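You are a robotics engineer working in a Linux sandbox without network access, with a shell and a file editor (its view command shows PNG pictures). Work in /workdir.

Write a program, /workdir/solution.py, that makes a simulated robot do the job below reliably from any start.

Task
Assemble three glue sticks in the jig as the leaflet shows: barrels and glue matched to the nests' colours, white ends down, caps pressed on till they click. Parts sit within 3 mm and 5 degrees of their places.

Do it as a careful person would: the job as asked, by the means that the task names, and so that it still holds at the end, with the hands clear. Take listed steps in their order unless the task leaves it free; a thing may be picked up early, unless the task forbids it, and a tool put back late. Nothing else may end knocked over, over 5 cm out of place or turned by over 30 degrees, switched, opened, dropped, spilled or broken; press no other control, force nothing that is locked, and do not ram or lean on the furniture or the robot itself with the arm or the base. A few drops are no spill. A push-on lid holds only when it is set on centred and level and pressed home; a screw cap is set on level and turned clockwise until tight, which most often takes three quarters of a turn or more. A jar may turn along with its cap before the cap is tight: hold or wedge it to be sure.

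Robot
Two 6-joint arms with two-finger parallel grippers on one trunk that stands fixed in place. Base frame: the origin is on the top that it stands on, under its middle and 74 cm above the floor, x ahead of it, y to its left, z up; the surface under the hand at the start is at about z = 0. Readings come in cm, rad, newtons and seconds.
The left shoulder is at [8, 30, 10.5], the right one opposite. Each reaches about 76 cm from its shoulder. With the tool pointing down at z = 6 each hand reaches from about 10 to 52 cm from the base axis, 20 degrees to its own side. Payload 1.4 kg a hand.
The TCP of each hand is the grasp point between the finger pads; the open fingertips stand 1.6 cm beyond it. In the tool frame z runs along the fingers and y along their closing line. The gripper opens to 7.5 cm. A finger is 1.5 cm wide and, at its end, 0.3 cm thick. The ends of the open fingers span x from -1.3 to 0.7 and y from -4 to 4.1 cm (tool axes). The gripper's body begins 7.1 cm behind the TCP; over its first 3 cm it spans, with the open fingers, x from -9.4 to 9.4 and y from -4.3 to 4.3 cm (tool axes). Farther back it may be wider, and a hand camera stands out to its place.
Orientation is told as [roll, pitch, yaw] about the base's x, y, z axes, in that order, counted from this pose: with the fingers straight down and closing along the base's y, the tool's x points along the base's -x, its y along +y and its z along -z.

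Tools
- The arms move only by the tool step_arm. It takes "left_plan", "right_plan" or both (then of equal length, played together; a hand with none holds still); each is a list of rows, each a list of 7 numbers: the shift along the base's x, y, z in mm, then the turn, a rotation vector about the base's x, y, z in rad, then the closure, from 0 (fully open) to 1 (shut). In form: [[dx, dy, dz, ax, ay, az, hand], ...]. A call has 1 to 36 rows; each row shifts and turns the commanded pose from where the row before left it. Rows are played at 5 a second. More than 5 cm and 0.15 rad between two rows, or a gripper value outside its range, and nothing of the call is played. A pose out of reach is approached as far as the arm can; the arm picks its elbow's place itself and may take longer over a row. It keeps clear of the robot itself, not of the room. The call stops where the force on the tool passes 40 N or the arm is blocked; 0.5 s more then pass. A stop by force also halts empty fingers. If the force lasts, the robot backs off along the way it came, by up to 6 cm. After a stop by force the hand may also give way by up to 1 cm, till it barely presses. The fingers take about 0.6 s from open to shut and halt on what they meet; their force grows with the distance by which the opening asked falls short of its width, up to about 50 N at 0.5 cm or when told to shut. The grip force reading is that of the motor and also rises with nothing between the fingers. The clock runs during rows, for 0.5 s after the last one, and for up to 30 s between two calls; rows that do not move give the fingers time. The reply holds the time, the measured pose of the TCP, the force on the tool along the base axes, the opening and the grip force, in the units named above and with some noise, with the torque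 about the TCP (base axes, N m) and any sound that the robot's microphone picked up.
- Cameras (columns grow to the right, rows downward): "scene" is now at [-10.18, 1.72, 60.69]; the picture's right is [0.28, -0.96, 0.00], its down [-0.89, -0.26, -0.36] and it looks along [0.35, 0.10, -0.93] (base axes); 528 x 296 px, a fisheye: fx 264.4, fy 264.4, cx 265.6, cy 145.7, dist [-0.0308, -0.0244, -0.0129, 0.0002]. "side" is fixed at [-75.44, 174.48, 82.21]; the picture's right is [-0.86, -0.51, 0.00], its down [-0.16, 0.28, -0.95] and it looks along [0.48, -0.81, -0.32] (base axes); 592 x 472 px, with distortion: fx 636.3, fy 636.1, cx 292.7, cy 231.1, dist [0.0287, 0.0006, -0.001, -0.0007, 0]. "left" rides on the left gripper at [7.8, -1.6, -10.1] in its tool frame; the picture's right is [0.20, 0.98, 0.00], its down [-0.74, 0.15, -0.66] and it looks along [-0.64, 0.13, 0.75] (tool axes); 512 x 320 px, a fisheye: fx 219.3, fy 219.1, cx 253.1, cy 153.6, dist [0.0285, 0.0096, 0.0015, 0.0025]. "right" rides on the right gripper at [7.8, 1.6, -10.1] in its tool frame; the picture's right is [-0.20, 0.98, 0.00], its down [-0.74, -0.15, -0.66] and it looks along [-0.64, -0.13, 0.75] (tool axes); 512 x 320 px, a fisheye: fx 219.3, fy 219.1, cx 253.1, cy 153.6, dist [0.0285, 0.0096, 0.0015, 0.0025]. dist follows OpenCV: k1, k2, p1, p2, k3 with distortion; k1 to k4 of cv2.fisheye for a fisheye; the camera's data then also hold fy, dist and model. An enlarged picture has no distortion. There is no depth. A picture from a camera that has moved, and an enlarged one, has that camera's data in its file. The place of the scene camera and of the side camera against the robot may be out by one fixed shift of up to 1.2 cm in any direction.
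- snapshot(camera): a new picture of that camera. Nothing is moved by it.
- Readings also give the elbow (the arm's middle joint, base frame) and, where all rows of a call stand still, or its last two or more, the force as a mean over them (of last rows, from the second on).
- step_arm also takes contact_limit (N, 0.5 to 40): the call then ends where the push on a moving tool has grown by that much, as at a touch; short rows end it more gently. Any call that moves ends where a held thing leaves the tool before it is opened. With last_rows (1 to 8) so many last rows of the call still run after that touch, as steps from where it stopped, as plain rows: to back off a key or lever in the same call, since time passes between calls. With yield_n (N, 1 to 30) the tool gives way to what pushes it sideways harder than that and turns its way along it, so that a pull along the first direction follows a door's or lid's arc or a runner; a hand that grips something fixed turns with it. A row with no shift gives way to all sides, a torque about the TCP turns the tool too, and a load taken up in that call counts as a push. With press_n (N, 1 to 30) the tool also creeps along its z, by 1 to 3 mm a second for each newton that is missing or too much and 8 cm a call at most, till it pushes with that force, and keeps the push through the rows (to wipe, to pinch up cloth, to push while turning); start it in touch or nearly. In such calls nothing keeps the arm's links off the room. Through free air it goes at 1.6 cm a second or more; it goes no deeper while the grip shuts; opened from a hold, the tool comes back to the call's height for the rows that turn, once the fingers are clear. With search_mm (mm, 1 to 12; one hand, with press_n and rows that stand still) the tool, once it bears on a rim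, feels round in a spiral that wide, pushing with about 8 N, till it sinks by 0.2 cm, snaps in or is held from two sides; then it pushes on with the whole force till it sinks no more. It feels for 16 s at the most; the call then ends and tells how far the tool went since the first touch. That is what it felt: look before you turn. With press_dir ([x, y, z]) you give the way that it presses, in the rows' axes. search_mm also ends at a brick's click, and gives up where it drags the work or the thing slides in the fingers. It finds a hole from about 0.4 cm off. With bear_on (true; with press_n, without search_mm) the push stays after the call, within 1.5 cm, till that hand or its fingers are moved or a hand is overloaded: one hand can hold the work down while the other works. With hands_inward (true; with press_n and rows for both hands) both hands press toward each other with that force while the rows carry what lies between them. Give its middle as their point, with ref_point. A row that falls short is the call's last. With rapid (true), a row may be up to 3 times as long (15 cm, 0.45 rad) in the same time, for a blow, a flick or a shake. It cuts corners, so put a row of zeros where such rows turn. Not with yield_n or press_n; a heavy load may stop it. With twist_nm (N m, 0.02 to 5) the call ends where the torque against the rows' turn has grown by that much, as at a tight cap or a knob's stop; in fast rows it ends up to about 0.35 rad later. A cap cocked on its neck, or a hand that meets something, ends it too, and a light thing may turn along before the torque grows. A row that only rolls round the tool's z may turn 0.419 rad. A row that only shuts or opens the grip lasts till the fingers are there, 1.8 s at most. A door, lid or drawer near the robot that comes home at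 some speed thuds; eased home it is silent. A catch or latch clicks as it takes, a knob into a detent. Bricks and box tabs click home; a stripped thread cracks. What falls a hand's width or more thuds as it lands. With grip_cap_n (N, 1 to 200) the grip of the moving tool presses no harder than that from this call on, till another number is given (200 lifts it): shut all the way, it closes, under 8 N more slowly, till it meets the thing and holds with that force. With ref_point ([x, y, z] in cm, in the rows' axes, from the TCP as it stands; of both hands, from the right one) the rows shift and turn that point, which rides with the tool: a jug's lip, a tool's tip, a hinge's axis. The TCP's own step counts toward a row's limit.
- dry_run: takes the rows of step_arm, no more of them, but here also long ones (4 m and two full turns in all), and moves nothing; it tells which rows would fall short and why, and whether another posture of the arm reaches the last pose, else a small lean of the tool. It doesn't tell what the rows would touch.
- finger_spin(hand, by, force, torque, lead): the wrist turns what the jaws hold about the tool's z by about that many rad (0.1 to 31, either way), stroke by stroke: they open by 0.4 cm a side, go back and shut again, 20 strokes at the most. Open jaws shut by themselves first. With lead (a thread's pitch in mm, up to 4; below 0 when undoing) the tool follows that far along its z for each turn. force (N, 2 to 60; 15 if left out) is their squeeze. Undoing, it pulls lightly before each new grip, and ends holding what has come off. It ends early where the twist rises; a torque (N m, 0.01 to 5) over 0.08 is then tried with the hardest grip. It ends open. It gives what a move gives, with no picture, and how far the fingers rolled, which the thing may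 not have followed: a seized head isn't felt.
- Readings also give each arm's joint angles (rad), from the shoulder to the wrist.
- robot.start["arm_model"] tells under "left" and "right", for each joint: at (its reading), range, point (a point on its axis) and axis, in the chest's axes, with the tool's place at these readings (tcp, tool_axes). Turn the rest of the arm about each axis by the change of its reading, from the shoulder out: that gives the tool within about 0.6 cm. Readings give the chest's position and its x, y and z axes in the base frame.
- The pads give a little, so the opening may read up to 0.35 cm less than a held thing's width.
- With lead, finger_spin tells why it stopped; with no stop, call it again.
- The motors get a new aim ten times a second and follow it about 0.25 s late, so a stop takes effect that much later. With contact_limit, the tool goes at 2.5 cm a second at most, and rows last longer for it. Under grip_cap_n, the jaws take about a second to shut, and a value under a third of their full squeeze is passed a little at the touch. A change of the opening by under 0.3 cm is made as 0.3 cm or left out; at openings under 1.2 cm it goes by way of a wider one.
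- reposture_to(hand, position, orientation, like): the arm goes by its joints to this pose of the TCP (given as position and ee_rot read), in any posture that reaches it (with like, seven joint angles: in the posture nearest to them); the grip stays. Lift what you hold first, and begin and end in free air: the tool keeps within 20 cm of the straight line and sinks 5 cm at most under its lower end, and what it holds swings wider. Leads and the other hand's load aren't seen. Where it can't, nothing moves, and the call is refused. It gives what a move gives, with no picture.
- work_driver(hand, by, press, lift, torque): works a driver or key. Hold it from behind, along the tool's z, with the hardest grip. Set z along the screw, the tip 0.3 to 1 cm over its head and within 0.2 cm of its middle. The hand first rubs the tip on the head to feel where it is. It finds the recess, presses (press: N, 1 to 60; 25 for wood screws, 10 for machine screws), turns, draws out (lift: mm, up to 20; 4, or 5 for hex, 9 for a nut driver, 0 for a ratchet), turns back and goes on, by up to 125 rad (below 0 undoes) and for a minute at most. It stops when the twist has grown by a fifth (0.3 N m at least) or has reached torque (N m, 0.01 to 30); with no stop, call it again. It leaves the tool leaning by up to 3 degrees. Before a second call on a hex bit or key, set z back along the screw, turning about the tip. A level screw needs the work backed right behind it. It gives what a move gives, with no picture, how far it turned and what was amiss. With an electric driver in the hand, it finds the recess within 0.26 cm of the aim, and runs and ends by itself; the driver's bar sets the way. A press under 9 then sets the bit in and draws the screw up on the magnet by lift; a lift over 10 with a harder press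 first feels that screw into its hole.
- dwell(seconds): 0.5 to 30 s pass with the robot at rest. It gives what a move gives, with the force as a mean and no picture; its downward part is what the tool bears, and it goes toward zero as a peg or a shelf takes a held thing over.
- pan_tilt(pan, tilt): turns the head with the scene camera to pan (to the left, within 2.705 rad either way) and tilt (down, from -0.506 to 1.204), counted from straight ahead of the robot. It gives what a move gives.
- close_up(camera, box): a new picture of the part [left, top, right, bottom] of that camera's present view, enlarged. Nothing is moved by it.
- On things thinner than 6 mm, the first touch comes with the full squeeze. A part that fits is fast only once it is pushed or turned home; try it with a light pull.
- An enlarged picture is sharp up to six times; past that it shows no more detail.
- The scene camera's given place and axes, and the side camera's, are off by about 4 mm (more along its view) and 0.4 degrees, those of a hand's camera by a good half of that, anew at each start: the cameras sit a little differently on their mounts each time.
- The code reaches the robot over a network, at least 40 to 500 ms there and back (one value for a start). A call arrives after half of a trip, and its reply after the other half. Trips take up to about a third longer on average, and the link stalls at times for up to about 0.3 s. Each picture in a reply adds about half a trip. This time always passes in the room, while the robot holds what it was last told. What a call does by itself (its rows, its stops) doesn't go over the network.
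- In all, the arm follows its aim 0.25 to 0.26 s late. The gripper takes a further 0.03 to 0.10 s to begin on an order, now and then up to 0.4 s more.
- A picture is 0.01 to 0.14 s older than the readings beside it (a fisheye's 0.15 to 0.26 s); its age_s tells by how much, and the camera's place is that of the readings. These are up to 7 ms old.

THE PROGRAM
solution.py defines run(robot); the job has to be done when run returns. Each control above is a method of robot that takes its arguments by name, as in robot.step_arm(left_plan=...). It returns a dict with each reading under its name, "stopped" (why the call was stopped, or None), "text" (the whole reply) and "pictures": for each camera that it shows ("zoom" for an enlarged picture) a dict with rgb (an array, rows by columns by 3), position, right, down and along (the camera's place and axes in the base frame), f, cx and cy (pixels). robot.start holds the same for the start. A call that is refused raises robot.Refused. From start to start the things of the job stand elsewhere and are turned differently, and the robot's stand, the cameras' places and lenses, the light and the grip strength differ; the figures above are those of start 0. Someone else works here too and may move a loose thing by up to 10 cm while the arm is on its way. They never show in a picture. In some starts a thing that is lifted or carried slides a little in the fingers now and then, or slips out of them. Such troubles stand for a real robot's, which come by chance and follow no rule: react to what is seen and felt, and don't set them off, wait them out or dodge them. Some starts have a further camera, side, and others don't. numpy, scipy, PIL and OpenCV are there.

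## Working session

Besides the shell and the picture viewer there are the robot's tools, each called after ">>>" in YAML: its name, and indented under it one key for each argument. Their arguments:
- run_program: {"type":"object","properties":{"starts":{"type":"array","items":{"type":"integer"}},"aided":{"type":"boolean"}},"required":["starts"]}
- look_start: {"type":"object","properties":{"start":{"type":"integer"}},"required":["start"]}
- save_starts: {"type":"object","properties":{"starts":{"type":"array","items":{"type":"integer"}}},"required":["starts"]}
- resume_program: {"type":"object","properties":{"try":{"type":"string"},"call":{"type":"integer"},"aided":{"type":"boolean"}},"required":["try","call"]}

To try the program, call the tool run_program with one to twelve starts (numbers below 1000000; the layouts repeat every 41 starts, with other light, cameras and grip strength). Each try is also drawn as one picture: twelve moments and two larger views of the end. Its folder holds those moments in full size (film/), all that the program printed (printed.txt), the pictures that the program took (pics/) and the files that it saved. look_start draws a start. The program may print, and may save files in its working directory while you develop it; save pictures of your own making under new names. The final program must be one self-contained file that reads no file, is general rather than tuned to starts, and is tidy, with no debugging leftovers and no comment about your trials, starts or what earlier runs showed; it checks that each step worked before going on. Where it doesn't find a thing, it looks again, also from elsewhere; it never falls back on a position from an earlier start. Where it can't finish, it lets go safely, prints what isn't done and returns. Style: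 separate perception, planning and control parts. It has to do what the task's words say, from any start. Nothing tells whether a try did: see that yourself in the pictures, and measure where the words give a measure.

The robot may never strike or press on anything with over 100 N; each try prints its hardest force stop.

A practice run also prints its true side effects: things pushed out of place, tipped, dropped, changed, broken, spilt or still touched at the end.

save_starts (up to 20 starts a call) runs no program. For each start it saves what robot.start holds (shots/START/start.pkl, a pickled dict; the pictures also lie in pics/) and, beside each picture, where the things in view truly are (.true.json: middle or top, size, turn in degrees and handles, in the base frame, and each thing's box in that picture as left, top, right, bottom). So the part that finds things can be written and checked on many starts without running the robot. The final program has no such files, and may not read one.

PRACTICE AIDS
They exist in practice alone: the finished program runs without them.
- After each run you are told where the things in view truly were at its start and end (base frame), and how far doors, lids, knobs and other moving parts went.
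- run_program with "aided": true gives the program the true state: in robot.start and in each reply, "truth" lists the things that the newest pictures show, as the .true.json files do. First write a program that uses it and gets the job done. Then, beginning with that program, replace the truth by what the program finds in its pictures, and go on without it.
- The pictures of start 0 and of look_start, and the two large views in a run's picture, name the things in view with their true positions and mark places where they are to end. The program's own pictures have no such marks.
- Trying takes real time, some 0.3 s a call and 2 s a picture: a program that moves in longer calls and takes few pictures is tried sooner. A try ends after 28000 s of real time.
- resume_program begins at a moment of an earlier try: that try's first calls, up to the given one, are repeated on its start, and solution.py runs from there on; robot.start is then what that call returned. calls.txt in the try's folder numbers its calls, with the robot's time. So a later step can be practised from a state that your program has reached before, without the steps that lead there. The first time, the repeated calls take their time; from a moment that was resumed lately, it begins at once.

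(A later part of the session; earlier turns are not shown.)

```bash
cd /workdir; cat dev/p3_plan.py
```

```text
# ======================================================================================
# Planning
# ======================================================================================

FULL_OPENING = 7.5
LIFT = 5.0                # height from which a grasp is approached and to which a hand withdraws
JOINT_MARGIN = 0.1


def signed_angle(axis, start, end):
    """The turn about an axis that takes one vector as near as possible to another."""
    along = np.sum(start * axis, -1) * np.sum(end * axis, -1)
    return np.arctan2(np.cross(start, end) @ axis, np.sum(start * end, -1) - along)


def spun(axis, angles, vectors):
    return (turn(np.multiply.outer(angles, axis)) @ vectors[..., None])[..., 0]


class Chain:
    """Kinematics of an arm with a base joint, three parallel pitch joints, a yaw and a roll joint."""
    STIFFNESS = np.array([8000, 8000, 8000, 1000, 1000, 1000])    # N cm per rad

    def __init__(self, start, side):
        model, chest = start["arm_model"][side], np.array(start["chest position"])
        self.used = [i for i, (low, high) in enumerate(model["range"]) if high > low]
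        self.home, self.limits, self.axes = (np.array(model[key], float)[self.used] for key in ("at", "range", "axis"))
        self.axes = unit(self.axes)
        self.points = np.array(model["point"])[self.used] + chest
        self.home_tool = make_pose(model["tcp"] + chest, nearest_rotation(np.transpose(model["tool_axes"])))
        self.wrist = self.points[4] + self.axes[4] * (self.axes[4] @ (self.points[5] - self.points[4]))

    def links(self, joints):
        """For each joint the motion, from the start posture, of the link that follows it."""
        motions, total = [], np.eye(4)
        for i, (axis, point) in enumerate(zip(self.axes, self.points)):
            rotation = turn(np.multiply.outer(joints[..., i] - self.home[i], axis))
            total = total @ make_pose(point - rotation @ point, rotation)
            motions.append(total)
        return motions

    def tool(self, joints):
        return self.links(joints)[-1] @ self.home_tool

    def joints_for(self, poses):
        """Closed-form inverse kinematics; a pose beyond reach gives a stretched elbow."""
        base, pitch, _, _, yaw, roll = self.axes
        foot, shoulder, elbow, hinge = self.points[:4]
        move = poses @ inverse(self.home_tool)
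        wrist = carry(move, [self.wrist])[..., 0, :] - foot
        d_base = signed_angle(base, self.wrist - foot, wrist)
        pointing, sideways = (spun(base, -d_base, move[..., :3, :3] @ axis) for axis in (roll, yaw))
        d_pitch = signed_angle(pitch, roll, pointing)
        d_yaw = signed_angle(yaw, roll, spun(pitch, -d_pitch, pointing))
        d_roll = signed_angle(roll, yaw, spun(yaw, -d_yaw, spun(pitch, -d_pitch, sideways)))
        span = foot + spun(base, -d_base, wrist) + spun(pitch, d_pitch, hinge - self.wrist) - shoulder
        upper, fore = elbow - shoulder, hinge - elbow
        cosine = (norm(span) ** 2 - upper @ upper - fore @ fore) / (2 * norm(upper) * norm(fore))
        d_elbow = np.arccos(np.clip(cosine, -1, 1)) - signed_angle(pitch, upper, fore)
        d_shoulder = signed_angle(pitch, upper + spun(pitch, d_elbow, fore), span)
        joints = self.home + np.stack([d_base, d_shoulder, d_elbow, d_pitch - d_shoulder - d_elbow, d_yaw, d_roll], -1)
        middle = self.limits.mean(1)
        return middle + (joints - middle + np.pi) % (2 * np.pi) - np.pi

    def margin(self, joints):
        """Distance from the joint limits and from the stretched elbow."""
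        limits = np.minimum(joints - self.limits[:, 0], self.limits[:, 1] - joints).min(-1)
        return np.minimum(limits, joints[..., 2] - 0.3)


class Calibration:
    """Where a hand and its camera truly are, learned from the camera's sightings of the jig."""
    SIGMAS = np.array([0.035] * 6 + [0.012] * 6           # joint offsets and their slopes
                      + [0.7, 0.7, 0.2] + [0.003] * 3     # place of the arm
                      + [0.17] * 3 + [0.005] * 3)         # seat of the camera
    FLOOR = np.diag([0.05] * 3 + [0.002] * 3) ** 2        # what the model does not explain

    def __init__(self, chain):
        self.chain, self.sightings = chain, []
        self.values, self.covariance = np.zeros(len(self.SIGMAS)), np.diag(self.SIGMAS ** 2)

    def _terms(self, values, joints):
        offsets = values[:6] + values[6:12] * (joints - self.chain.home)
        return offsets, motion(values[12:18], self.chain.points[0]), motion(values[18:], np.zeros(3))

    def correction(self, joints, values=None):
        """The motion from the hand's pose as read to its true pose."""
        offsets, place, _ = self._terms(self.values if values is None else values, joints)
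        return place @ self.chain.tool(joints + offsets) @ inverse(self.chain.tool(joints))

    def camera(self, joints, as_read, values=None):
        values = self.values if values is None else values
        return self.correction(joints, values) @ as_read @ self._terms(values, joints)[2]

    def links(self, joints):
        offsets, place, _ = self._terms(self.values, joints)
        return [place @ link for link in self.chain.links(joints + offsets)]

    def joints_for(self, poses):
        """The joint readings at which the hand truly has these poses."""
        joints = self.chain.joints_for(inverse(motion(self.values[12:18], self.chain.points[0])) @ poses)
        return joints - self._terms(self.values, joints - self.values[:6])[0]

    def lead_for(self, joints, point, force):
        """How far each joint's aim has to lead for the soft arm to exert a force at a point."""
        torques = [np.cross(point - carry(link, [at])[0], force) @ link[:3, :3] @ axis
                   for link, at, axis in zip(self.links(joints), self.chain.points, self.chain.axes)]
        return torques / self.chain.STIFFNESS

    def add(self, joints, as_read, seen, covariance):
        weight = np.linalg.cholesky(np.linalg.inv(covariance + self.FLOOR)).T
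        self.sightings.append((joints, as_read, seen, weight))
        joints, as_read, seen, weights = map(np.array, zip(*self.sightings))

        def residuals(sigmas):
            miss = twist_between(self.camera(joints, as_read, sigmas * self.SIGMAS), seen)
            return np.concatenate([(weights @ miss[..., None]).ravel(), sigmas])

        fit = least_squares(residuals, self.values / self.SIGMAS, loss="soft_l1", f_scale=2.5, max_nfev=8)
        self.values = fit.x * self.SIGMAS
        self.covariance = np.linalg.inv(fit.jac.T @ fit.jac) * np.outer(self.SIGMAS, self.SIGMAS)


class Body:
    """An arm's shape: balls for keeping clear of things, solids for what it hides and obstructs."""
    # Balls of one finger as (x, distance from its inner face, z, radius) in the tool frame.
    FINGER = np.array([(0.3, 0.15, 1.3, 0.35), (-0.3, 0.15, 1.1, 0.35), (0.3, 0.4, 0.0, 0.5), (-1.3, 0.4, -0.1, 0.5),
                       (0.1, 0.7, -1.5, 0.8), (-2.2, 0.7, -1.5, 0.8), (-0.2, 1.2, -3.3, 1.3), (-3.6, 1.2, -3.5, 1.3),
                       (-0.7, 1.9, -5.5, 2.2), (-4.3, 1.9, -5.7, 2.2), (-7.9, 1.9, -6.2, 2.2)])
    HAND = np.array([(x, y, -7.6, 2.0) for x in (-8.2, -4.4, -0.4) for y in (-4.2, 0, 4.2)]
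                    + [(-4.4, 0, -10, 3.8), (-4.4, 0, -13.5, 3.8), (-8, 0, -10, 2.5)])
    FINGER_CORNERS = np.array([(0.85, 0, 1.65), (0.85, 0.35, 1.65), (-0.4, 0, 1.65), (-0.4, 0.35, 1.65),
                               (0.9, 0, -6), (0.9, 3.4, -5.5), (0.9, 3.4, -6.5), (-8.5, 0, -6), (-8.5, 3.4, -6)])

    def __init__(self, calibration, camera_in_tool):
        self.calibration, self.camera_in_tool, chain = calibration, camera_in_tool, calibration.chain
        foot, shoulder, elbow, hinge, yaw_point, _ = chain.points
        housing = camera_in_tool[:3, 3] - 1.5 * axis_of(camera_in_tool)
        stalk = np.linspace((0, 0, -12.7), housing, 5)[:-1]
        self.hand = np.vstack([self.HAND, np.c_[stalk, np.full(4, 1.3)], [*housing, 2.2]])
        motor = chain.wrist + 1.65 * (yaw_point - chain.wrist)
        self.limbs = [(1, shoulder, elbow, 5.0), (2, elbow, hinge, 5.5), (3, chain.wrist, motor, 5.0)]
        self.pedestal = Solid.rod(foot * [1, 1, 0], shoulder * UP + foot * [1, 1, 0] + 3 * UP, 6.0)
        self.mount = Solid.box(make_pose(foot * [1, 1, 0]), (-4.5, 4.5), (-10.5, 10.5), (0, 1.8))

    def fingers(self, tool, opening):
        return [Solid(carry(tool, (self.FINGER_CORNERS + opening / 2 * EY) * [1, side, 1])) for side in (-1, 1)]

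    def solids(self, joints, opening):
        links = self.calibration.links(joints)
        tool = links[-1] @ self.calibration.chain.home_tool
        limbs = [Solid.rod(*carry(links[link], [start - 3 * unit(end - start), end + 3 * unit(end - start)]), radius)
                 for link, start, end, radius in self.limbs]
        return [*limbs, Solid.box(tool, (-9.5, 1), (-6.5, 6.5), (-9, -6)), *self.fingers(tool, opening),
                Solid.rod(*carry(tool, [(-4.4, 0, -8), (-4.4, 0, -17)]), 3.3),
                Solid.rod(*carry(tool, self.hand[[-5, -1], :3]), 1.4)]

    def clearance(self, joints, obstacles, openings, load=()):
        """The least distance of the arm from the bench, the obstacles and itself; `load` are held balls."""
        links = self.calibration.links(joints)
        finger = np.vstack([self.FINGER + [0, opening / 2, 0, 0] for opening in np.atleast_1d(openings)])
        balls = np.vstack([self.hand, finger, finger * [1, -1, 1, 1], np.reshape(load, (-1, 4))])
        centres, radii = [carry(links[-1] @ self.calibration.chain.home_tool, balls[:, :3])], [balls[:, 3]]
        for link, start, end, radius in self.limbs:
            centres.append(carry(links[link], np.linspace(start, end, int(norm(end - start) / 6) + 2)[link == 1:]))
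            radii.append(np.full(centres[-1].shape[-2], radius))
        shoulder, elbow = np.moveaxis(carry(links[1], self.limbs[0][1:3]), -2, 0)[..., None, :]
        outer, outer_radii = np.concatenate([centres[0], centres[3]], -2), np.concatenate([radii[0], radii[3]])
        share = np.clip(np.sum((outer - shoulder) * unit(elbow - shoulder), -1) / norm(elbow - shoulder), 0, 1)
        own = np.minimum(norm(outer - shoulder - share[..., None] * (elbow - shoulder)) - self.limbs[0][3],
                         np.minimum(self.pedestal.distance(outer), self.mount.distance(outer))) - outer_radii
        centres, radii = np.concatenate(centres, -2), np.concatenate(radii)
        gaps = centres[..., 2] - radii
        for solid in obstacles:
            near = ((centres > solid.low - 9) & (centres < solid.high + 9)).all(-1)
            gaps[near] = np.minimum(gaps[near], solid.distance(centres[near]) - np.broadcast_to(radii, near.shape)[near])
        return np.minimum(gaps.min(-1), own.min(-1))


def tool_rotation(azimuth, tilt):
    """Fingers leaning from straight down towards an azimuth, closing level, camera underneath."""
    return (turn(np.multiply.outer(azimuth, UP)) @ turn(np.multiply.outer(tilt, -EY))) @ np.diag([-1.0, 1.0, -1.0])


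def load_balls(shape, in_tool):
    levels = np.linspace(0.6 * shape.radius, shape.length - 0.6 * shape.radius, int(shape.length / 1.5) + 1)
    return np.c_[carry(in_tool, np.outer(levels, UP)), np.full(len(levels), 1.1 * shape.radius)]


def plan_path(body, start, goal, obstacles, opening, load=(), wanted=2.0):
    """Joint waypoints from start to goal on a lazily checked roadmap, or None."""
    chain, random = body.calibration.chain, np.random.default_rng(0)

    def clearance(joints):
        wrist = carry(chain.links(joints)[-1], [chain.wrist])[..., 0, :] - chain.points[0]
        ahead = spun(chain.axes[0], joints[..., 0] - chain.home[0], unit((chain.wrist - chain.points[0]) * [1, 1, 0]))
        return np.minimum(body.clearance(joints, obstacles, opening, load), np.sum(wrist * ahead, -1) - 5)

    ends = np.array([start, goal])
    end_gaps = clearance(ends)

    def free(joints):
        ways = np.abs(joints[:, None] - ends).max(-1)
        return clearance(joints) >= np.minimum(wanted, (end_gaps - 0.25 + 7 * ways).min(1))

    lifted = [chain.joints_for(raised(chain.tool(ends), height) @ make_pose(rotation=turn(lean * EY)))
              for height in (4, 9, 15) for lean in (0, -0.3, -0.6)]
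    along = start + random.uniform(0, 1, (260, 1)) * (goal - start)
    nodes = np.vstack([*lifted, along + random.normal(0, 1, (260, 6)) * random.uniform(0.1, 0.6, (260, 1))])
    nodes = nodes[chain.margin(nodes) > JOINT_MARGIN]
    nodes = np.vstack([ends, nodes[free(nodes)][:70]])
    lengths = norm((nodes[:, None] - nodes) * [1.5, 1.5, 1.2, 0.8, 0.8, 0.5]) + 0.15
    checked = set()
    for _ in range(400):
        previous = dijkstra(lengths, directed=False, indices=1, return_predecessors=True)[1]
        if previous[0] < 0:
            return None
        route = [0]
        while route[-1] != 1:
            route.append(previous[route[-1]])
        for a, b in zip(route, route[1:]):
            if (a, b) not in checked:
                if not free(np.linspace(nodes[a], nodes[b], int(lengths[a, b] / 0.035) + 2)).all():
                    lengths[a, b] = lengths[b, a] = 0
                    break
                checked.add((a, b))
        else:
            return nodes[route[1:]]
    return None


@dataclass(frozen=True)
class Handling:
    """How a kind of part is gripped and put in."""
    heights: tuple        # grasp points along the axis, the best first
    tilt: float           # best angle between the fingers and the part's axis
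    opening: float        # of the fingers around it
    force: float          # of the grip, N
    mouth: float          # height of the rim that it goes into or over
    gaps: tuple           # heights above that rim at which it is lined up
    depth: float          # how far the hand takes it in
    rise: float           # how far the hand comes straight down, and goes up again


HANDLING = {
    "barrel": Handling((5.2, 4.4, 6.2, 3.4), 0.9, 5.0, 25, JigModel.RIM, (1.6, 0.5), 1.5, 5.0),
    "core": Handling((7.3, 6.3, 4.4, 2.6), 0.55, 4.6, 18, JigModel.FLOOR + 10.4, (1.6, 0.5), 3.6, 6.0),
    "cap": Handling((2.3, 1.7, 0.8), 0.3, 5.4, 32, JigModel.FLOOR + 10.4, (2.4, 0.5), 1.55, 4.5),
}
TILTS = np.radians(np.arange(-175, 181, 5))
SPINS = make_pose(rotation=turn(np.outer(np.radians(np.arange(0, 360, 10)), UP)))


@dataclass
class Transfer:
    """One way to take a part for putting it somewhere; the poses are the hand's."""
    side: str
    cost: float
    above: np.ndarray
    grasp: np.ndarray


def posture_cost(body, poses, obstacles, openings):
    """Cost of hand poses: small with room to spare, high with hardly any, infinite with none."""
    joints = body.calibration.joints_for(poses)
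    margin, cost = body.calibration.chain.margin(joints), np.full(poses.shape[:-2], np.inf)
    usable = margin > 0.03
    if usable.any():
        gap, margin = body.clearance(joints[usable], obstacles, openings), margin[usable]
        tight = (gap < 0.1) | (margin < JOINT_MARGIN)
        cost[usable] = np.where(gap > -0.15, 2 * ramp(gap, 1.6, 0) ** 2 + 2 * ramp(margin, 0.4, 0) ** 2 + 8 * tight, np.inf)
    return cost


def stance_options(body, poses, obstacles, kind, in_jig):
    """Cost of each hand pose at a part, and the pose from which the hand comes down to it."""
    handling, slant = HANDLING[kind], np.abs(poses[..., 2, 1])
    tried = (slant < 0.3) & (angle_between(axis_of(poses), -UP) < (1.9 if in_jig else 1.25))
    cost, above = np.full(slant.shape, np.inf), poses.copy()
    cost[tried] = posture_cost(body, poses[tried], obstacles, (handling.opening, 2 * SHAPES[kind].radius))
    usable = np.isfinite(cost)
    if usable.any():
        rise, leans = (handling.rise, [0.0]) if in_jig else (LIFT, [0.0, -0.17, -0.34])    # a lean eases the wrist
        ways = [[raised(poses[usable], share * rise) @ make_pose(rotation=turn(share * lean * EY)) for share in (0.5, 1)]
                for lean in leans]
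        costs = np.array([0.4 * sum(posture_cost(body, stop, obstacles, handling.opening) for stop in way) + abs(lean)
                          for lean, way in zip(leans, ways)])
        cost[usable] += costs.min(0)
        above[usable] = np.array([way[1] for way in ways])[costs.argmin(0), np.arange(usable.sum())]
    outward = unit((origin(poses) - body.calibration.chain.points[0]) * [1, 1, 0])
    return cost + 6 * slant + (1.5 if in_jig else 0.2) * np.sum(poses[..., :3, 1] * outward, -1) ** 2, above


def spins_of(pose):
    """A round part's pose, turned about its axis in steps."""
    return axial_pose(origin(pose), axis_of(pose)) @ SPINS


def grips(kind):
    """Hand poses (height, tilt) in a part's frame; a flat grip is shallow, to spare the fingertips."""
    points = np.array(HANDLING[kind].heights)[:, None, None] * UP - np.outer(np.sin(TILTS) ** 3, EX) * 0.7
    return make_pose(points, tool_rotation(np.zeros_like(TILTS), TILTS))


class GripTable:
    """For each arm and each grip of a part, the best way for the hand to stand and what it costs."""

    def __init__(self, bodies, part, obstacles, in_jig=False):
        handling, self.sides, rows = HANDLING[part.kind], list(bodies), []
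        poses = spins_of(part.pose) @ grips(part.kind)[:, :, None]
        for side, body in bodies.items():
            cost, above = stance_options(body, poses, obstacles[side], part.kind, in_jig)
            best = (*np.indices(cost.shape[:2]), cost.argmin(-1))
            rows.append((cost[best], poses[best], above[best]))
        self.cost, self.poses, self.above = map(np.array, zip(*rows))
        self.cost += 0.2 * np.arange(len(handling.heights))[:, None] + in_jig * 1.5 * np.abs(TILTS - handling.tilt)

    def transfer_to(self, target):
        """The cheapest transfer from this pose of the part to another."""
        total = self.cost + target.cost
        best = np.unravel_index(total.argmin(), total.shape)
        return Transfer(self.sides[best[0]], total[best], self.above[best], self.poses[best])


def staging_poses(part, spots, bases):
    """Poses in which a part may rest on the bench between two grips, at a few well spread spots."""
    chosen, shape = [], part.shape
    for spot in sorted(spots, key=lambda spot: min(abs(norm((spot - base)[:2]) - 24) for base in bases)):
        if len(chosen) < 8 and all(norm(spot - other) > 7 for other in chosen):
            chosen.append(spot)
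    for spot in chosen:
        yield make_pose(spot)
        for axis in heading(np.arange(8) * np.pi / 4):
            yield axial_pose(spot + shape.radius * UP - shape.length / 2 * axis, axis)


def plan_relay(bodies, part, source, target, spots, obstacles):
    """The best way to set a part down for a new grip: the cost of both legs, the first leg and the pose."""
    bases, options = [body.calibration.chain.points[0] for body in bodies.values()], [(np.inf, None, None)]
    for pose in staging_poses(part, spots, bases):
        stage = GripTable(bodies, part.moved_to(pose), obstacles)
        first = source.transfer_to(stage)
        options.append((first.cost + stage.transfer_to(target).cost, first, pose))
    return min(options, key=lambda option: option[0])


def plan_views(body, jig, obstacles, count=3):
    """Postures, unlike each other, in which the hand camera sees the jig from its long side."""
    places = grid((-20, 1, 4), (-24, 25, 4), (17, 26, 4))
    rotations = tool_rotation(*grid((-1.2, 1.3, 0.3), (0.15, 1.0, 0.2)).T)
    poses = make_pose(carry(jig, places)[:, None], rotations).reshape(-1, 4, 4)
    sight = carry(inverse(poses @ body.camera_in_tool), [origin(jig)])[:, 0]
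    along_jig = np.abs(unit(origin(poses @ body.camera_in_tool) - origin(jig)) @ jig[:3, 1])
    framed = (angle_between(sight, np.array([0, -0.27, 1])) < 0.22) & (norm(sight) < 36) & (along_jig < 0.62)
    joints, along_jig = body.calibration.joints_for(poses[framed]), along_jig[framed]
    usable = (body.calibration.chain.margin(joints) > 0.2) & (body.clearance(joints, obstacles, FULL_OPENING) > 4)
    joints, merit, views = joints[usable], -along_jig[usable], []
    while len(views) < min(count, len(joints)):
        views.append(joints[merit.argmax()])
        merit = norm(joints[:, None] - views).min(1) - 0.7 * along_jig[usable]
    return views
```

```bash
cd /workdir; cat dev/p4_ctrl.py
```

```text
# ======================================================================================
# Control
# ======================================================================================

class Setback(Exception):
    """A step did not work; the bench has to be looked at anew."""


class Camera:
    """Takes whole pictures and close-ups; `correct` turns a camera pose as read into the true one."""

    def __init__(self, robot, name, correct):
        self.robot, self.name, self.correct = robot, name, correct
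        self.lens, self.gains = Lens(robot.start["pictures"][name]), np.ones(3)

    def whole(self):
        return self._view(self.robot.snapshot(camera=self.name)["pictures"][self.name])

    def close_up(self, pose, points, margin):
        """An enlarged view of some points and what lies within `margin` of them, for the camera at `pose`."""
        local = carry(inverse(pose), points)
        pixels = self.lens.project(np.vstack([local + margin * way for way in (EX, -EX, EY, -EY)]))
        pixels = np.clip(pixels, 0, self.lens.size - 1)
        side = np.clip(np.ptp(pixels, axis=0).max(), 86, self.lens.size.min() - 1)
        corner = np.clip((pixels.min(0) + pixels.max(0) - side) / 2, 0, self.lens.size - 1 - side)
        box = [int(value) for value in (*corner, *(corner + side))]
        return self._view(self.robot.close_up(camera=self.name, box=box)["pictures"]["zoom"])

    def _view(self, picture):
        return View(picture, self.correct(camera_pose(picture)), self.gains)


class Head:
    """The scene camera; its error of place is found from the jig."""
    TILT = 0.95

    def __init__(self, robot):
        self.robot, self.pan, self.error = robot, None, np.eye(4)
        self.camera = Camera(robot, "scene", lambda as_read: self.error @ as_read)

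    def face(self, pan):
        if pan != self.pan:
            self.robot.pan_tilt(pan=pan, tilt=self.TILT)
            self.pan = pan


class Arm:
    """Moves one arm in true poses, as its calibration gives them."""
    ROW_SHIFT, ROW_TURN, MAX_ROWS = 3.6, 0.13, 36
    TUCKED = (-0.3, 1.85, 1.2)    # shoulder, elbow and wrist
    REARED = (-0.62, 1.55, 0.4)
    AHEAD = (0.0, 1.3, 1.2)

    def __init__(self, robot, side):
        self.robot, self.side, self.reading, self.closure = robot, side, robot.start, 0.0
        self.chain, self.aim = Chain(robot.start, side), self.as_read
        self.calibration = Calibration(self.chain)
        self.body = Body(self.calibration, inverse(self.as_read) @ camera_pose(robot.start["pictures"][side]))
        self.camera = Camera(robot, side, lambda as_read: self.calibration.camera(self.joints, as_read))

    def read(self, name):
        return np.array(self.reading[f"{self.side}_{name}"], float)

    def heard(self, *sounds):
        return any(sound in str(self.reading.get("heard")) for sound in sounds)

    @property
    def joints(self):
        return self.read("joint angles")[self.chain.used]

    @property
    def width(self):
        return float(self.read("grip_width"))

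    @property
    def as_read(self):
        rotation = Rotation.from_euler("xyz", self.read("ee_rot")).as_matrix()
        return make_pose(self.read("position"), rotation @ np.diag([-1.0, 1.0, -1.0]))

    @property
    def pose(self):
        return self.calibration.correction(self.joints) @ self.as_read

    @property
    def camera_as_read(self):
        return self.as_read @ self.body.camera_in_tool

    def look(self, points, margin):
        return self.camera.close_up(self.camera.correct(self.camera_as_read), points, margin)

    def fingers(self):
        return self.body.fingers(self.pose, self.width + 0.1)

    def solids(self):
        return [self.body.pedestal, self.body.mount, *self.body.solids(self.joints, self.width)]

    def posture(self, pitches):
        """Joints with the arm in the plane straight ahead of its base."""
        swung = signed_angle(self.chain.axes[0], self.chain.wrist - self.chain.points[0], EX)
        return np.array([self.chain.home[0] + swung, *pitches, np.pi / 2, 0.0])

    def play(self, twists, rest=0, **options):
        """Plays rows of shifts and turns, then `rest` still rows; tells whether nothing stopped them."""
        twists = np.vstack([np.reshape(twists, (-1, 6)), np.zeros((rest, 6))])
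        for chunk in np.array_split(twists, -(-len(twists) // self.MAX_ROWS)):
            rows = np.c_[10 * chunk[:, :3], chunk[:, 3:], np.full(len(chunk), self.closure)]
            self.reading = self.robot.step_arm(**{f"{self.side}_plan": rows.tolist()}, **options)
            if self.reading["stopped"]:
                self.aim = self.as_read
                return False
            for twist in chunk:
                self.aim = motion(twist, origin(self.aim)) @ self.aim
        return True

    def glide(self, twist, stride=1.5, **options):
        count = int(max(norm(twist[:3]) / stride, norm(twist[3:]) / 0.07)) + 1
        return self.play([twist / count] * count, **options)

    def follow(self, waypoints):
        """Moves through joint waypoints, easing in and out."""
        corners = np.vstack([self.joints, waypoints])
        dense = np.vstack([np.linspace(a, b, 60) for a, b in zip(corners, corners[1:])])
        poses = self.chain.tool(dense)
        steps = twist_between(poses[:-1], poses[1:])
        effort = np.max([norm(steps[:, :3]) / self.ROW_SHIFT, norm(steps[:, 3:]) / self.ROW_TURN,
                         np.abs(np.diff(dense, axis=0)).max(1) / self.ROW_TURN], 0)
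        progress = np.r_[0, np.cumsum(effort)]
        pace = np.r_[0.3, 0.65, np.ones(max(int(progress[-1]) - 1, 1)), 0.65, 0.3]
        marks = np.r_[0, np.cumsum(pace)] * progress[-1] / pace.sum()
        poses = self.chain.tool(np.transpose([np.interp(marks, progress, column) for column in dense.T]))
        if not self.play(twist_between(poses[:-1], poses[1:])):
            raise Setback(f"the {self.side} arm was stopped on its way: {self.reading['stopped']}")

    def travel(self, goal, obstacles, load=()):
        """Moves to a posture on a way that keeps clear of the obstacles."""
        for wanted in (2.5, 1.2):
            path = plan_path(self.body, self.joints, goal, obstacles, self.width, load, wanted)
            if path is not None:
                return self.follow(path)
        raise Setback(f"the {self.side} arm finds no free way")

    def miss(self, target):
        """The twist, in read poses, that is left to a true pose."""
        correction = self.calibration.correction(self.calibration.joints_for(target))
        return twist_between(self.as_read, inverse(correction) @ target)

    def move(self, target, stride=1.5, **options):
        """Moves in a straight line; tells whether nothing stopped it."""
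        return self.glide(self.miss(target), stride, **options)

    @property
    def held_up(self):
        """How far the hand stays above its aim."""
        return self.as_read[2, 3] - self.aim[2, 3]

    def lean(self, joints, point, forces):
        """Aims past a posture so that the hand exerts these forces, one a row, at a point."""
        aims = self.chain.tool(np.array([joints + self.calibration.lead_for(joints, point, force) for force in forces]))
        return self.glide(twist_between(self.aim, aims[0])) and (
            len(aims) == 1 or self.play(twist_between(aims[:-1], aims[1:])))

    def relax(self):
        """Brings the aim back to where the hand is, so that it stops pushing."""
        for _ in range(3):
            lag = twist_between(self.aim, self.as_read)
            if norm(lag[:3]) > 0.35 or norm(lag[3:]) > 0.02:
                self.glide(lag, 1.0)

    def settle(self, target, point, tolerance, tries=8):
        """Works against the joints' friction until a point of the hand's frame is where the target has it."""
        for _ in range(tries):
            off = (carry(target, [point]) - carry(self.pose, [point]))[0]
            askew = norm(self.miss(target)[3:]) > 0.02
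            if norm(off * [1, 1, 0.3]) < tolerance and not askew:
                return
            if not self.move(target if askew else make_pose(off) @ self.pose):
                raise Setback(f"the {self.side} hand was stopped: {self.reading['stopped']}")

    def open(self, width):
        self.closure = 1 - width / FULL_OPENING
        self.play([], rest=2)

    def shut(self, force):
        self.closure = 1.0
        self.play([], rest=5, grip_cap_n=force)
```

```bash
cd /workdir; cat dev/p5_task.py
```

```text
# ======================================================================================
# The job
# ======================================================================================

VIEWPOINTS = ((0.0, Arm.REARED), (-0.8, Arm.AHEAD), (0.8, Arm.AHEAD))    # pan of the head, posture of the arms


class Lookout:
    """Keeps the knowledge of the bench up to date with the head camera."""

    def __init__(self, head, arms):
        self.head, self.arms, self.bench, self.staging = head, arms, None, []

    def robot_solids(self):
        return [Bench.POLE_FOOT, *itertools.chain(*(arm.solids() for arm in self.arms.values()))]

    def find_jig(self):
        """Finds the jig, reads its labels, and corrects the camera's place and colours by it."""
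        camera, blinds = self.head.camera, self.robot_solids()
        view = camera.whole()
        rough, _ = find_fixture(view, JigModel(), grid((16, 44, 0.9), (-40, 40, 0.9), (-0.4, 0.45, 0.1)), blinds)
        view = camera.close_up(view.pose, carry(rough, JigModel.plate_points()), 4)
        guess = Guess(rough, 0.7 * np.eye(3), [0.004 * EX, 0.004 * EY, 0.04 * UP])
        seen = locate(view, JigModel(), guess, blinds)
        if seen.sure:
            jig = level_frame(origin(seen.pose), seen.pose[:3, 0])
            self.bench, camera.gains = Bench(jig, read_labels(view, seen.pose)), white_gains(view, seen.pose)
            self.head.error = make_pose(origin(jig) - origin(seen.pose))
        return seen.sure

    def survey(self):
        """Finds the leaflet, the parts that are still loose, and free places for setting a part down."""
        bench, survey = self.bench, Survey(self.head.camera, self.bench, self.robot_solids())
        blinds = survey.robot_solids + bench.nest_solids
        if bench.leaflet is None or likeness(survey.whole, LeafletModel(), bench.leaflet, blinds) < 0.6:
            places = grid((26, 58, 1.2), (-46, 46, 1.5), (-0.6, 0.65, 0.075))
            leaflet, score = find_fixture(survey.whole, LeafletModel(), places, blinds)
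            bench.leaflet = leaflet if score > 0.5 else bench.leaflet
        survey.update()
        if self.head.pan == 0:
            self.staging = bench.free_spots(survey.whole, survey.blinds())

    def seen_in_seat(self, kind, colour):
        camera = self.head.camera
        view = camera.close_up(camera.whole().pose, [self.bench.nests[colour] + 7 * UP], 7)
        return self.bench.seen_in_seat(view, kind, colour, self.robot_solids())


class Hand:
    """What one arm does with a part."""
    GRIP_DOUBTS = (0.35, 0.06), (1.0, 0.25), (1.0, 0.6)    # how far a held part may have slid and turned

    def __init__(self, arm, other, bench):
        self.arm, self.other, self.bench = arm, other, bench
        self.part = self.in_tool = None
        self.shift = np.zeros(3)    # from where a stick is to where this hand's camera last had it

    def obstacles(self, *without):
        return self.bench.obstacles(*without) + self.other.solids()

    def travel(self, joints):
        self.arm.travel(joints, self.obstacles(), load_balls(self.part.shape, self.in_tool) if self.part else ())

    def park(self, pitches):
        if np.abs(self.arm.posture(pitches) - self.arm.joints).max() > 0.1:
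            self.travel(self.arm.posture(pitches))

    def calibrate(self):
        """Learns the arm's errors from a few views of the jig."""
        arm, jig, good = self.arm, self.bench.jig, 0
        for joints in plan_views(arm.body, jig, self.obstacles(), 6):
            self.travel(joints)
            doubt = 0.3 if good else 1.0
            view = arm.look(carry(jig, JigModel.plate_points()), 2 + 3 * doubt)
            guess = Guess(jig, 0.9 * doubt * np.eye(3), 0.045 * doubt * np.eye(3), view.eye)
            seen = locate(view, self.bench.jig_model, guess, arm.fingers() + [part.solid for part in self.bench.loose])
            if seen.sure and seen.support > 0.7:
                arm.calibration.add(arm.joints, arm.camera_as_read, jig @ inverse(seen.pose) @ view.pose, seen.covariance)
                arm.camera.gains = arm.camera.gains if good else white_gains(view, seen.pose)
                good += 1
            if good == 3:
                break
        if not good:
            raise Setback(f"the {arm.side} hand's camera does not find the jig")

    def sight(self, part, across):
        """Corrects the part's pose from close by; a part that is not there is struck off."""
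        view = self.arm.look(carry(part.pose, [(0, 0, 0), (0, 0, part.shape.length)]), part.shape.radius + 2.5 * across)
        guess = part.guess(across, 0.3, 0.015, 0.1 * across)
        seen = locate(view, part.model, guess, self.arm.fingers() + self.bench.solids(part))
        if not seen.sure or norm(part.moved_to(seen.pose).centre - part.centre) > 2.6:
            self.bench.remove(part)
            raise Setback(f"the {part} is not where it was")
        part.pose = seen.pose

    def take(self, part, transfer):
        """Goes to the part, finds it from close by, grips it and lifts it."""
        arm, handling = self.arm, HANDLING[part.kind]
        arm.open(handling.opening)
        self.travel(arm.calibration.joints_for(transfer.above))
        above, grasp = inverse(part.pose) @ transfer.above, inverse(part.pose) @ transfer.grasp
        self.sight(part, 0.9)
        arm.settle(part.pose @ above, np.zeros(3), 0.2, tries=3)
        self.sight(part, 0.3)
        self.bench.remove(part)
        if not arm.move(raised(part.pose @ grasp, 1.2), contact_limit=12):
            arm.move(part.pose @ above)
            raise Setback(f"the hand met something above the {part}")
        arm.settle(part.pose @ grasp, np.zeros(3), 0.12, tries=4)
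        arm.shut(handling.force)
        if self.fits(part):
            self.part, self.in_tool = part, inverse(grasp)
        else:
            arm.open(handling.opening)
        arm.move(part.pose @ above)
        if not self.part:
            raise Setback(f"the fingers missed the {part}")
        self.measure_grip()

    def fits(self, part):
        return abs(self.arm.width + 0.15 - 2 * part.shape.radius) < 0.35

    def check_grip(self):
        if not self.fits(self.part):
            part, self.part = self.part, None
            raise Setback(f"the {part} has slipped out of the fingers")

    def held(self):
        return self.part.moved_to(self.arm.pose @ self.in_tool)

    def measure_grip(self, view=None):
        """Finds how the part sits in the fingers; tells whether it has neither slid nor turned much."""
        self.check_grip()
        hand, before, misses = self.arm.pose, self.held().pose, 0
        x, y, z = hand[:3, :3].T
        for _ in range(5):
            expected, (slide, pivot) = self.held().pose, self.GRIP_DOUBTS[misses]
            view = view or self.arm.look([origin(hand), origin(expected)], 3 + 3.5 * slide)
            turns = [pivot * y, 0.012 * np.cross(y, axis_of(expected))]
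            guess = Guess(expected, [slide * x, 0.15 * y, slide * z], turns, origin(hand))
            seen, view = locate(view, self.part.model, guess, self.arm.fingers()), None
            if seen.sure:
                self.in_tool = inverse(hand) @ seen.pose
                if angle_between(axis_of(seen.pose), axis_of(expected)) < 0.08:
                    change = twist_between(before, seen.pose)
                    return norm(change[:3]) < 1.5 and norm(change[3:]) < 0.2
            misses = min(misses + 1, len(self.GRIP_DOUBTS) - 1) if not seen.sure else misses
        raise Setback(f"the {self.part} is not seen in the fingers")

    def carry_to(self, pose, in_jig, *without):
        """Carries the part to above a pose, turned about its axis as suits the arm."""
        for _ in range(3):
            poses = spins_of(pose) @ inverse(self.in_tool)
            cost, above = stance_options(self.arm.body, poses, self.obstacles(*without), self.part.kind, in_jig)
            if not np.isfinite(cost.min()):
                break
            self.travel(self.arm.calibration.joints_for(above[cost.argmin()]))
            if self.measure_grip():
                return
        raise Setback(f"the {self.part} cannot be brought there with this grip")

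    def hand_pose_for(self, foot, axis=UP):
        """The hand pose, near the present one, that gives the held part this lower end and axis."""
        now = self.held().pose
        return make_pose(foot, swing(axis_of(now), axis) @ now[:3, :3]) @ inverse(self.in_tool)

    def find_mouth(self, view, colour, doubt):
        """Corrects `shift` by the nest or barrel that takes the held part; tells whether it was seen."""
        bench, kind = self.bench, self.part.kind
        blinds, pivot = self.arm.fingers() + [self.held().solid], self.mouth(colour)
        if kind == "barrel":
            pose, model, tilt = bench.jig, bench.jig_model, 0.005
            blinds += [part.solid for part in [*bench.placed.values(), *bench.loose]]
        else:
            pose, tilt = bench.placed["barrel", colour].pose, 0.01
            model = RoundModel("barrel" if kind == "core" else "filled barrel", colour)
            blinds += bench.solids(*bench.stick(colour))
        guess = Guess(make_pose(self.shift) @ pose, doubt * np.eye(3), tilt * np.eye(3), pivot)
        seen = locate(view, model, guess, blinds)
        if seen.sure:
            self.shift = self.shift + carry(seen.pose @ inverse(guess.pose), [pivot])[0] - pivot
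        return seen.sure

    def mouth(self, colour):
        """The middle of the rim that the held part goes into or over."""
        return self.bench.nests[colour] + HANDLING[self.part.kind].mouth * UP + self.shift

    def line_up(self, colour):
        """Brings the part's lower end over the mouth by eye, step by step; tells whether it is there."""
        arm, gaps, found = self.arm, HANDLING[self.part.kind].gaps, False
        for gap in (*gaps, gaps[-1], gaps[-1]):
            ends = carry(self.held().pose, [(0, 0, 0), (0, 0, self.part.shape.length)])
            view = arm.look([self.mouth(colour) - 2.5 * UP, *ends], 2.6)
            if not self.measure_grip(view):
                return False
            found |= self.find_mouth(view, colour, 0.1 if found else 0.3)
            off = origin(self.held().pose) - self.mouth(colour)
            if found and norm(off[:2]) < 0.07 and off[2] < gaps[-1] + 0.3:
                break
            height = gap if found else gaps[0]
            arm.settle(self.hand_pose_for(self.mouth(colour) + height * UP), origin(self.in_tool), 0.04)
        if not found:
            raise Setback(f"the place for the {self.part} is not seen")
        return True

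    def lower(self, foot, axis=UP):
        """Lowers the part until its end is at a point or it bears on something; tells how far it is short."""
        for step in range(12):
            height = (origin(self.held().pose) - foot)[2]
            if height < 0.15 or self.arm.held_up > 0.8:
                break
            self.arm.move(self.hand_pose_for(foot + max(height - (0.45 if step < 3 else 0.8), 0) * UP, axis), 0.5)
        self.arm.relax()
        self.check_grip()
        return (origin(self.held().pose) - foot)[2]

    def rock(self):
        """Leans lightly on the part and rocks it, to ease it past an edge."""
        forces = 1.2 * heading(np.arange(13) * np.pi / 3) - 3.5 * UP
        self.arm.lean(self.arm.joints, origin(self.held().pose), forces)
        self.arm.relax()

    def insert(self, colour):
        """Lowers the lined-up part; tells whether it is well in."""
        depth = HANDLING[self.part.kind].depth
        foot = self.mouth(colour) - depth * UP
        short = self.lower(foot)
        if short > depth - 0.9:
            self.rock()
            short = self.lower(foot)
        return short < depth - 0.9 and norm((origin(self.held().pose) - foot)[:2]) < 0.7

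    def press(self):
        """Presses the cap straight down, harder and harder; tells whether it snapped on."""
        arm, joints, point = self.arm, self.arm.joints, self.held().centre
        for force in range(7, 50, 3):
            free = arm.lean(joints, point, [-force * UP])
            snapped = arm.heard("snap", "click")
            if snapped or not free:
                break
        arm.relax()
        return snapped

    def put_in(self, colour):
        """Puts the part in or on its stick, a cap until it snaps, and withdraws."""
        arm, kind, handling = self.arm, self.part.kind, HANDLING[self.part.kind]
        self.shift = np.zeros(3)
        under = self.bench.stick(colour) if kind == "cap" else ()
        for _ in range(4):
            self.carry_to(make_pose(self.mouth(colour) - handling.depth * UP), True, *under)
            if self.line_up(colour) and self.insert(colour):
                fast = kind != "cap" or self.press() or self.press()
                self.let_go(handling.rise)
                if not fast:
                    raise Setback("the cap has not snapped on")
                return
            arm.move(raised(arm.pose, max((self.mouth(colour) - origin(self.held().pose))[2] + handling.gaps[0], 0)))
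        raise Setback(f"the {self.part} does not go in")

    def seen_in_seat(self, kind, colour):
        part = self.bench.seated(kind, colour)
        view = self.arm.look([part.centre, origin(part.pose) + part.shape.length * UP], 3.5)
        return self.bench.seen_in_seat(view, kind, colour, self.arm.fingers(), self.shift)

    def set_down(self, pose):
        """Puts the part down in a pose on the bench or in its holder."""
        self.carry_to(pose, False)
        foot, axis = origin(pose), axis_of(pose)
        self.arm.settle(self.hand_pose_for(foot + 0.9 * UP, axis), np.zeros(3), 0.15, tries=4)
        self.lower(foot - 1.2 * UP, axis)
        self.bench.loose.append(self.part.moved_to(pose))
        self.let_go(4)

    def free(self, spots):
        """Stops pushing and rises clear; a held part goes back where it came from, or to a free place."""
        self.arm.relax()
        self.part = self.part if self.part and self.fits(self.part) else None
        if origin(self.arm.pose)[2] < 22:
            self.arm.move(raised(self.arm.pose, LIFT))
        if self.part:
            for pose in [self.part.pose, *staging_poses(self.part, spots, [self.arm.chain.points[0]])]:
                with contextlib.suppress(Setback):
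                    return self.part and self.set_down(pose)
            self.lower(origin(self.held().pose) * [1, 1, 0], axis_of(self.held().pose))
            self.let_go(4)

    def let_go(self, rise):
        self.arm.open(HANDLING[self.part.kind].opening)
        self.part = None
        self.arm.move(raised(self.arm.pose, rise))


class Job:
    """The order of the work and the answers to setbacks."""
    ATTEMPTS = 7    # for one part

    def __init__(self, robot):
        self.robot, self.head = robot, Head(robot)
        self.arms = {side: Arm(robot, side) for side in ("left", "right")}
        self.lookout, self.hands = Lookout(self.head, self.arms), {}
        self.random = np.random.default_rng(0)

    @property
    def bench(self):
        return self.lookout.bench

    def prepare(self):
        """Finds the jig and the parts, and calibrates the arms."""
        for arm in self.arms.values():
            arm.follow([arm.posture(Arm.TUCKED), arm.posture(Arm.REARED)])
        for pan in (0.0, 0.3, -0.3):
            self.head.face(pan)
            if self.lookout.find_jig():
                break
        else:
            raise Setback("the jig is not found")
        left, right = self.arms.values()
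        self.hands = {"left": Hand(left, right, self.bench), "right": Hand(right, left, self.bench)}
        self.look_around()
        for hand in self.hands.values():
            hand.calibrate()
            self.stand_back()

    def stand_back(self, viewpoint=VIEWPOINTS[0]):
        self.head.face(viewpoint[0])
        for hand in self.hands.values():
            hand.park(viewpoint[1])

    def look_around(self):
        """Surveys the bench, from more than one viewpoint if a part is missing."""
        for viewpoint in VIEWPOINTS:
            self.stand_back(viewpoint)
            self.lookout.survey()
            if not self.bench.missing():
                break
        self.stand_back()

    def choose_transfer(self, kind, colour, variety):
        """The part to take, how, and where to set it down if it needs a new grip on the way."""
        bench, handling = self.bench, HANDLING[kind]
        parts = bench.loose_for(kind, colour)
        if not parts:
            raise Setback(f"no {kind} is found for the {colour} stick")
        bodies = {side: arm.body for side, arm in self.arms.items()}
        under = bench.stick(colour) if kind == "cap" else ()
        inside = parts[0].moved_to(make_pose(bench.nests[colour] + (handling.mouth - handling.depth) * UP))
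        target = GripTable(bodies, inside, {side: hand.obstacles(*under) for side, hand in self.hands.items()}, True)
        around = [{side: hand.obstacles(part) for side, hand in self.hands.items()} for part in parts]
        sources = [GripTable(bodies, part, obstacles) for part, obstacles in zip(parts, around)]
        for source in sources:
            source.cost += variety * (self.random.random(source.cost.shape) + self.random.random())
        part, source, obstacles = min(zip(parts, sources, around), key=lambda option: option[1].transfer_to(target).cost)
        transfer, stage = source.transfer_to(target), None
        if transfer.cost > 4.5:
            cost, first, pose = plan_relay(bodies, part, source, target, self.lookout.staging, obstacles)
            if cost + 1.5 < transfer.cost:
                transfer, stage = first, pose
        if not np.isfinite(transfer.cost):
            raise Setback(f"no hand can bring the {part} to the jig")
        return part, transfer, stage

    def advance(self, kind, colour, variety):
        """One attempt to bring a part home, or to a place from which it can be."""
        part, transfer, stage = self.choose_transfer(kind, colour, variety)
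        hand = self.hands[transfer.side]
        hand.take(part, transfer)
        if stage is not None:
            return hand.set_down(stage)
        hand.put_in(colour)
        seen = hand.seen_in_seat(kind, colour)
        self.stand_back()
        seen = seen or self.lookout.seen_in_seat(kind, colour)
        if seen and not self.bench.is_home(seen, colour):
            raise Setback(f"the {part} has not gone home")
        self.bench.place(kind, colour)

    def recover(self):
        """After a setback: no hand keeps pushing or holding anything."""
        for hand in self.hands.values():
            with contextlib.suppress(Setback, self.robot.Refused):
                hand.free(self.lookout.staging)

    def check_seat(self, kind, colour):
        """A part that went missing may be in its stick; a cap there still has to be pressed."""
        bench = self.bench
        if bench.seated(kind, colour).key in bench.missing():
            self.stand_back()
            seen = self.lookout.seen_in_seat(kind, colour)
            if seen and kind != "cap" and bench.is_home(seen, colour):
                bench.place(kind, colour)
            elif seen:
                bench.loose.append(seen)

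    def assemble(self, kind):
        """Brings the parts of a kind home, in all sticks that are ready for them."""
        bench = self.bench
        ready = [colour for colour in bench.nests if len(bench.stick(colour)) == KINDS.index(kind)]
        attempts = dict.fromkeys(sorted(ready, key=lambda colour: bench.nests[colour][1]), 0)
        while due := [colour for colour, count in attempts.items()
                      if count < self.ATTEMPTS and (kind, colour) not in bench.placed]:
            colour = min(due, key=lambda colour: (attempts[colour] // 3, not bench.loose_for(kind, colour)))
            try:
                self.look_around()
                self.advance(kind, colour, 0.7 * max(attempts[colour] - 1, 0))
            except (Setback, self.robot.Refused) as setback:
                print(f"Setback: {setback}")
                self.recover()
                with contextlib.suppress(Setback, self.robot.Refused):
                    self.check_seat(kind, colour)
            attempts[colour] += 1

    def finish(self):
        """Clears the hands and tells what is not done."""
        self.recover()
        with contextlib.suppress(Setback, self.robot.Refused):
            self.stand_back()
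        placed = self.bench.placed if self.bench else {}
        undone = [f"the {kind} of the {colour} stick" for colour in HUES for kind in KINDS if (kind, colour) not in placed]
        print(f"Not done: {', '.join(undone)}." if undone else "All three glue sticks are assembled.")


def run(robot):
    job = Job(robot)
    try:
        job.prepare()
        for kind in KINDS:
            job.assemble(kind)
    except (Setback, robot.Refused) as setback:
        print(f"Cannot go on: {setback}")
    job.finish()
```

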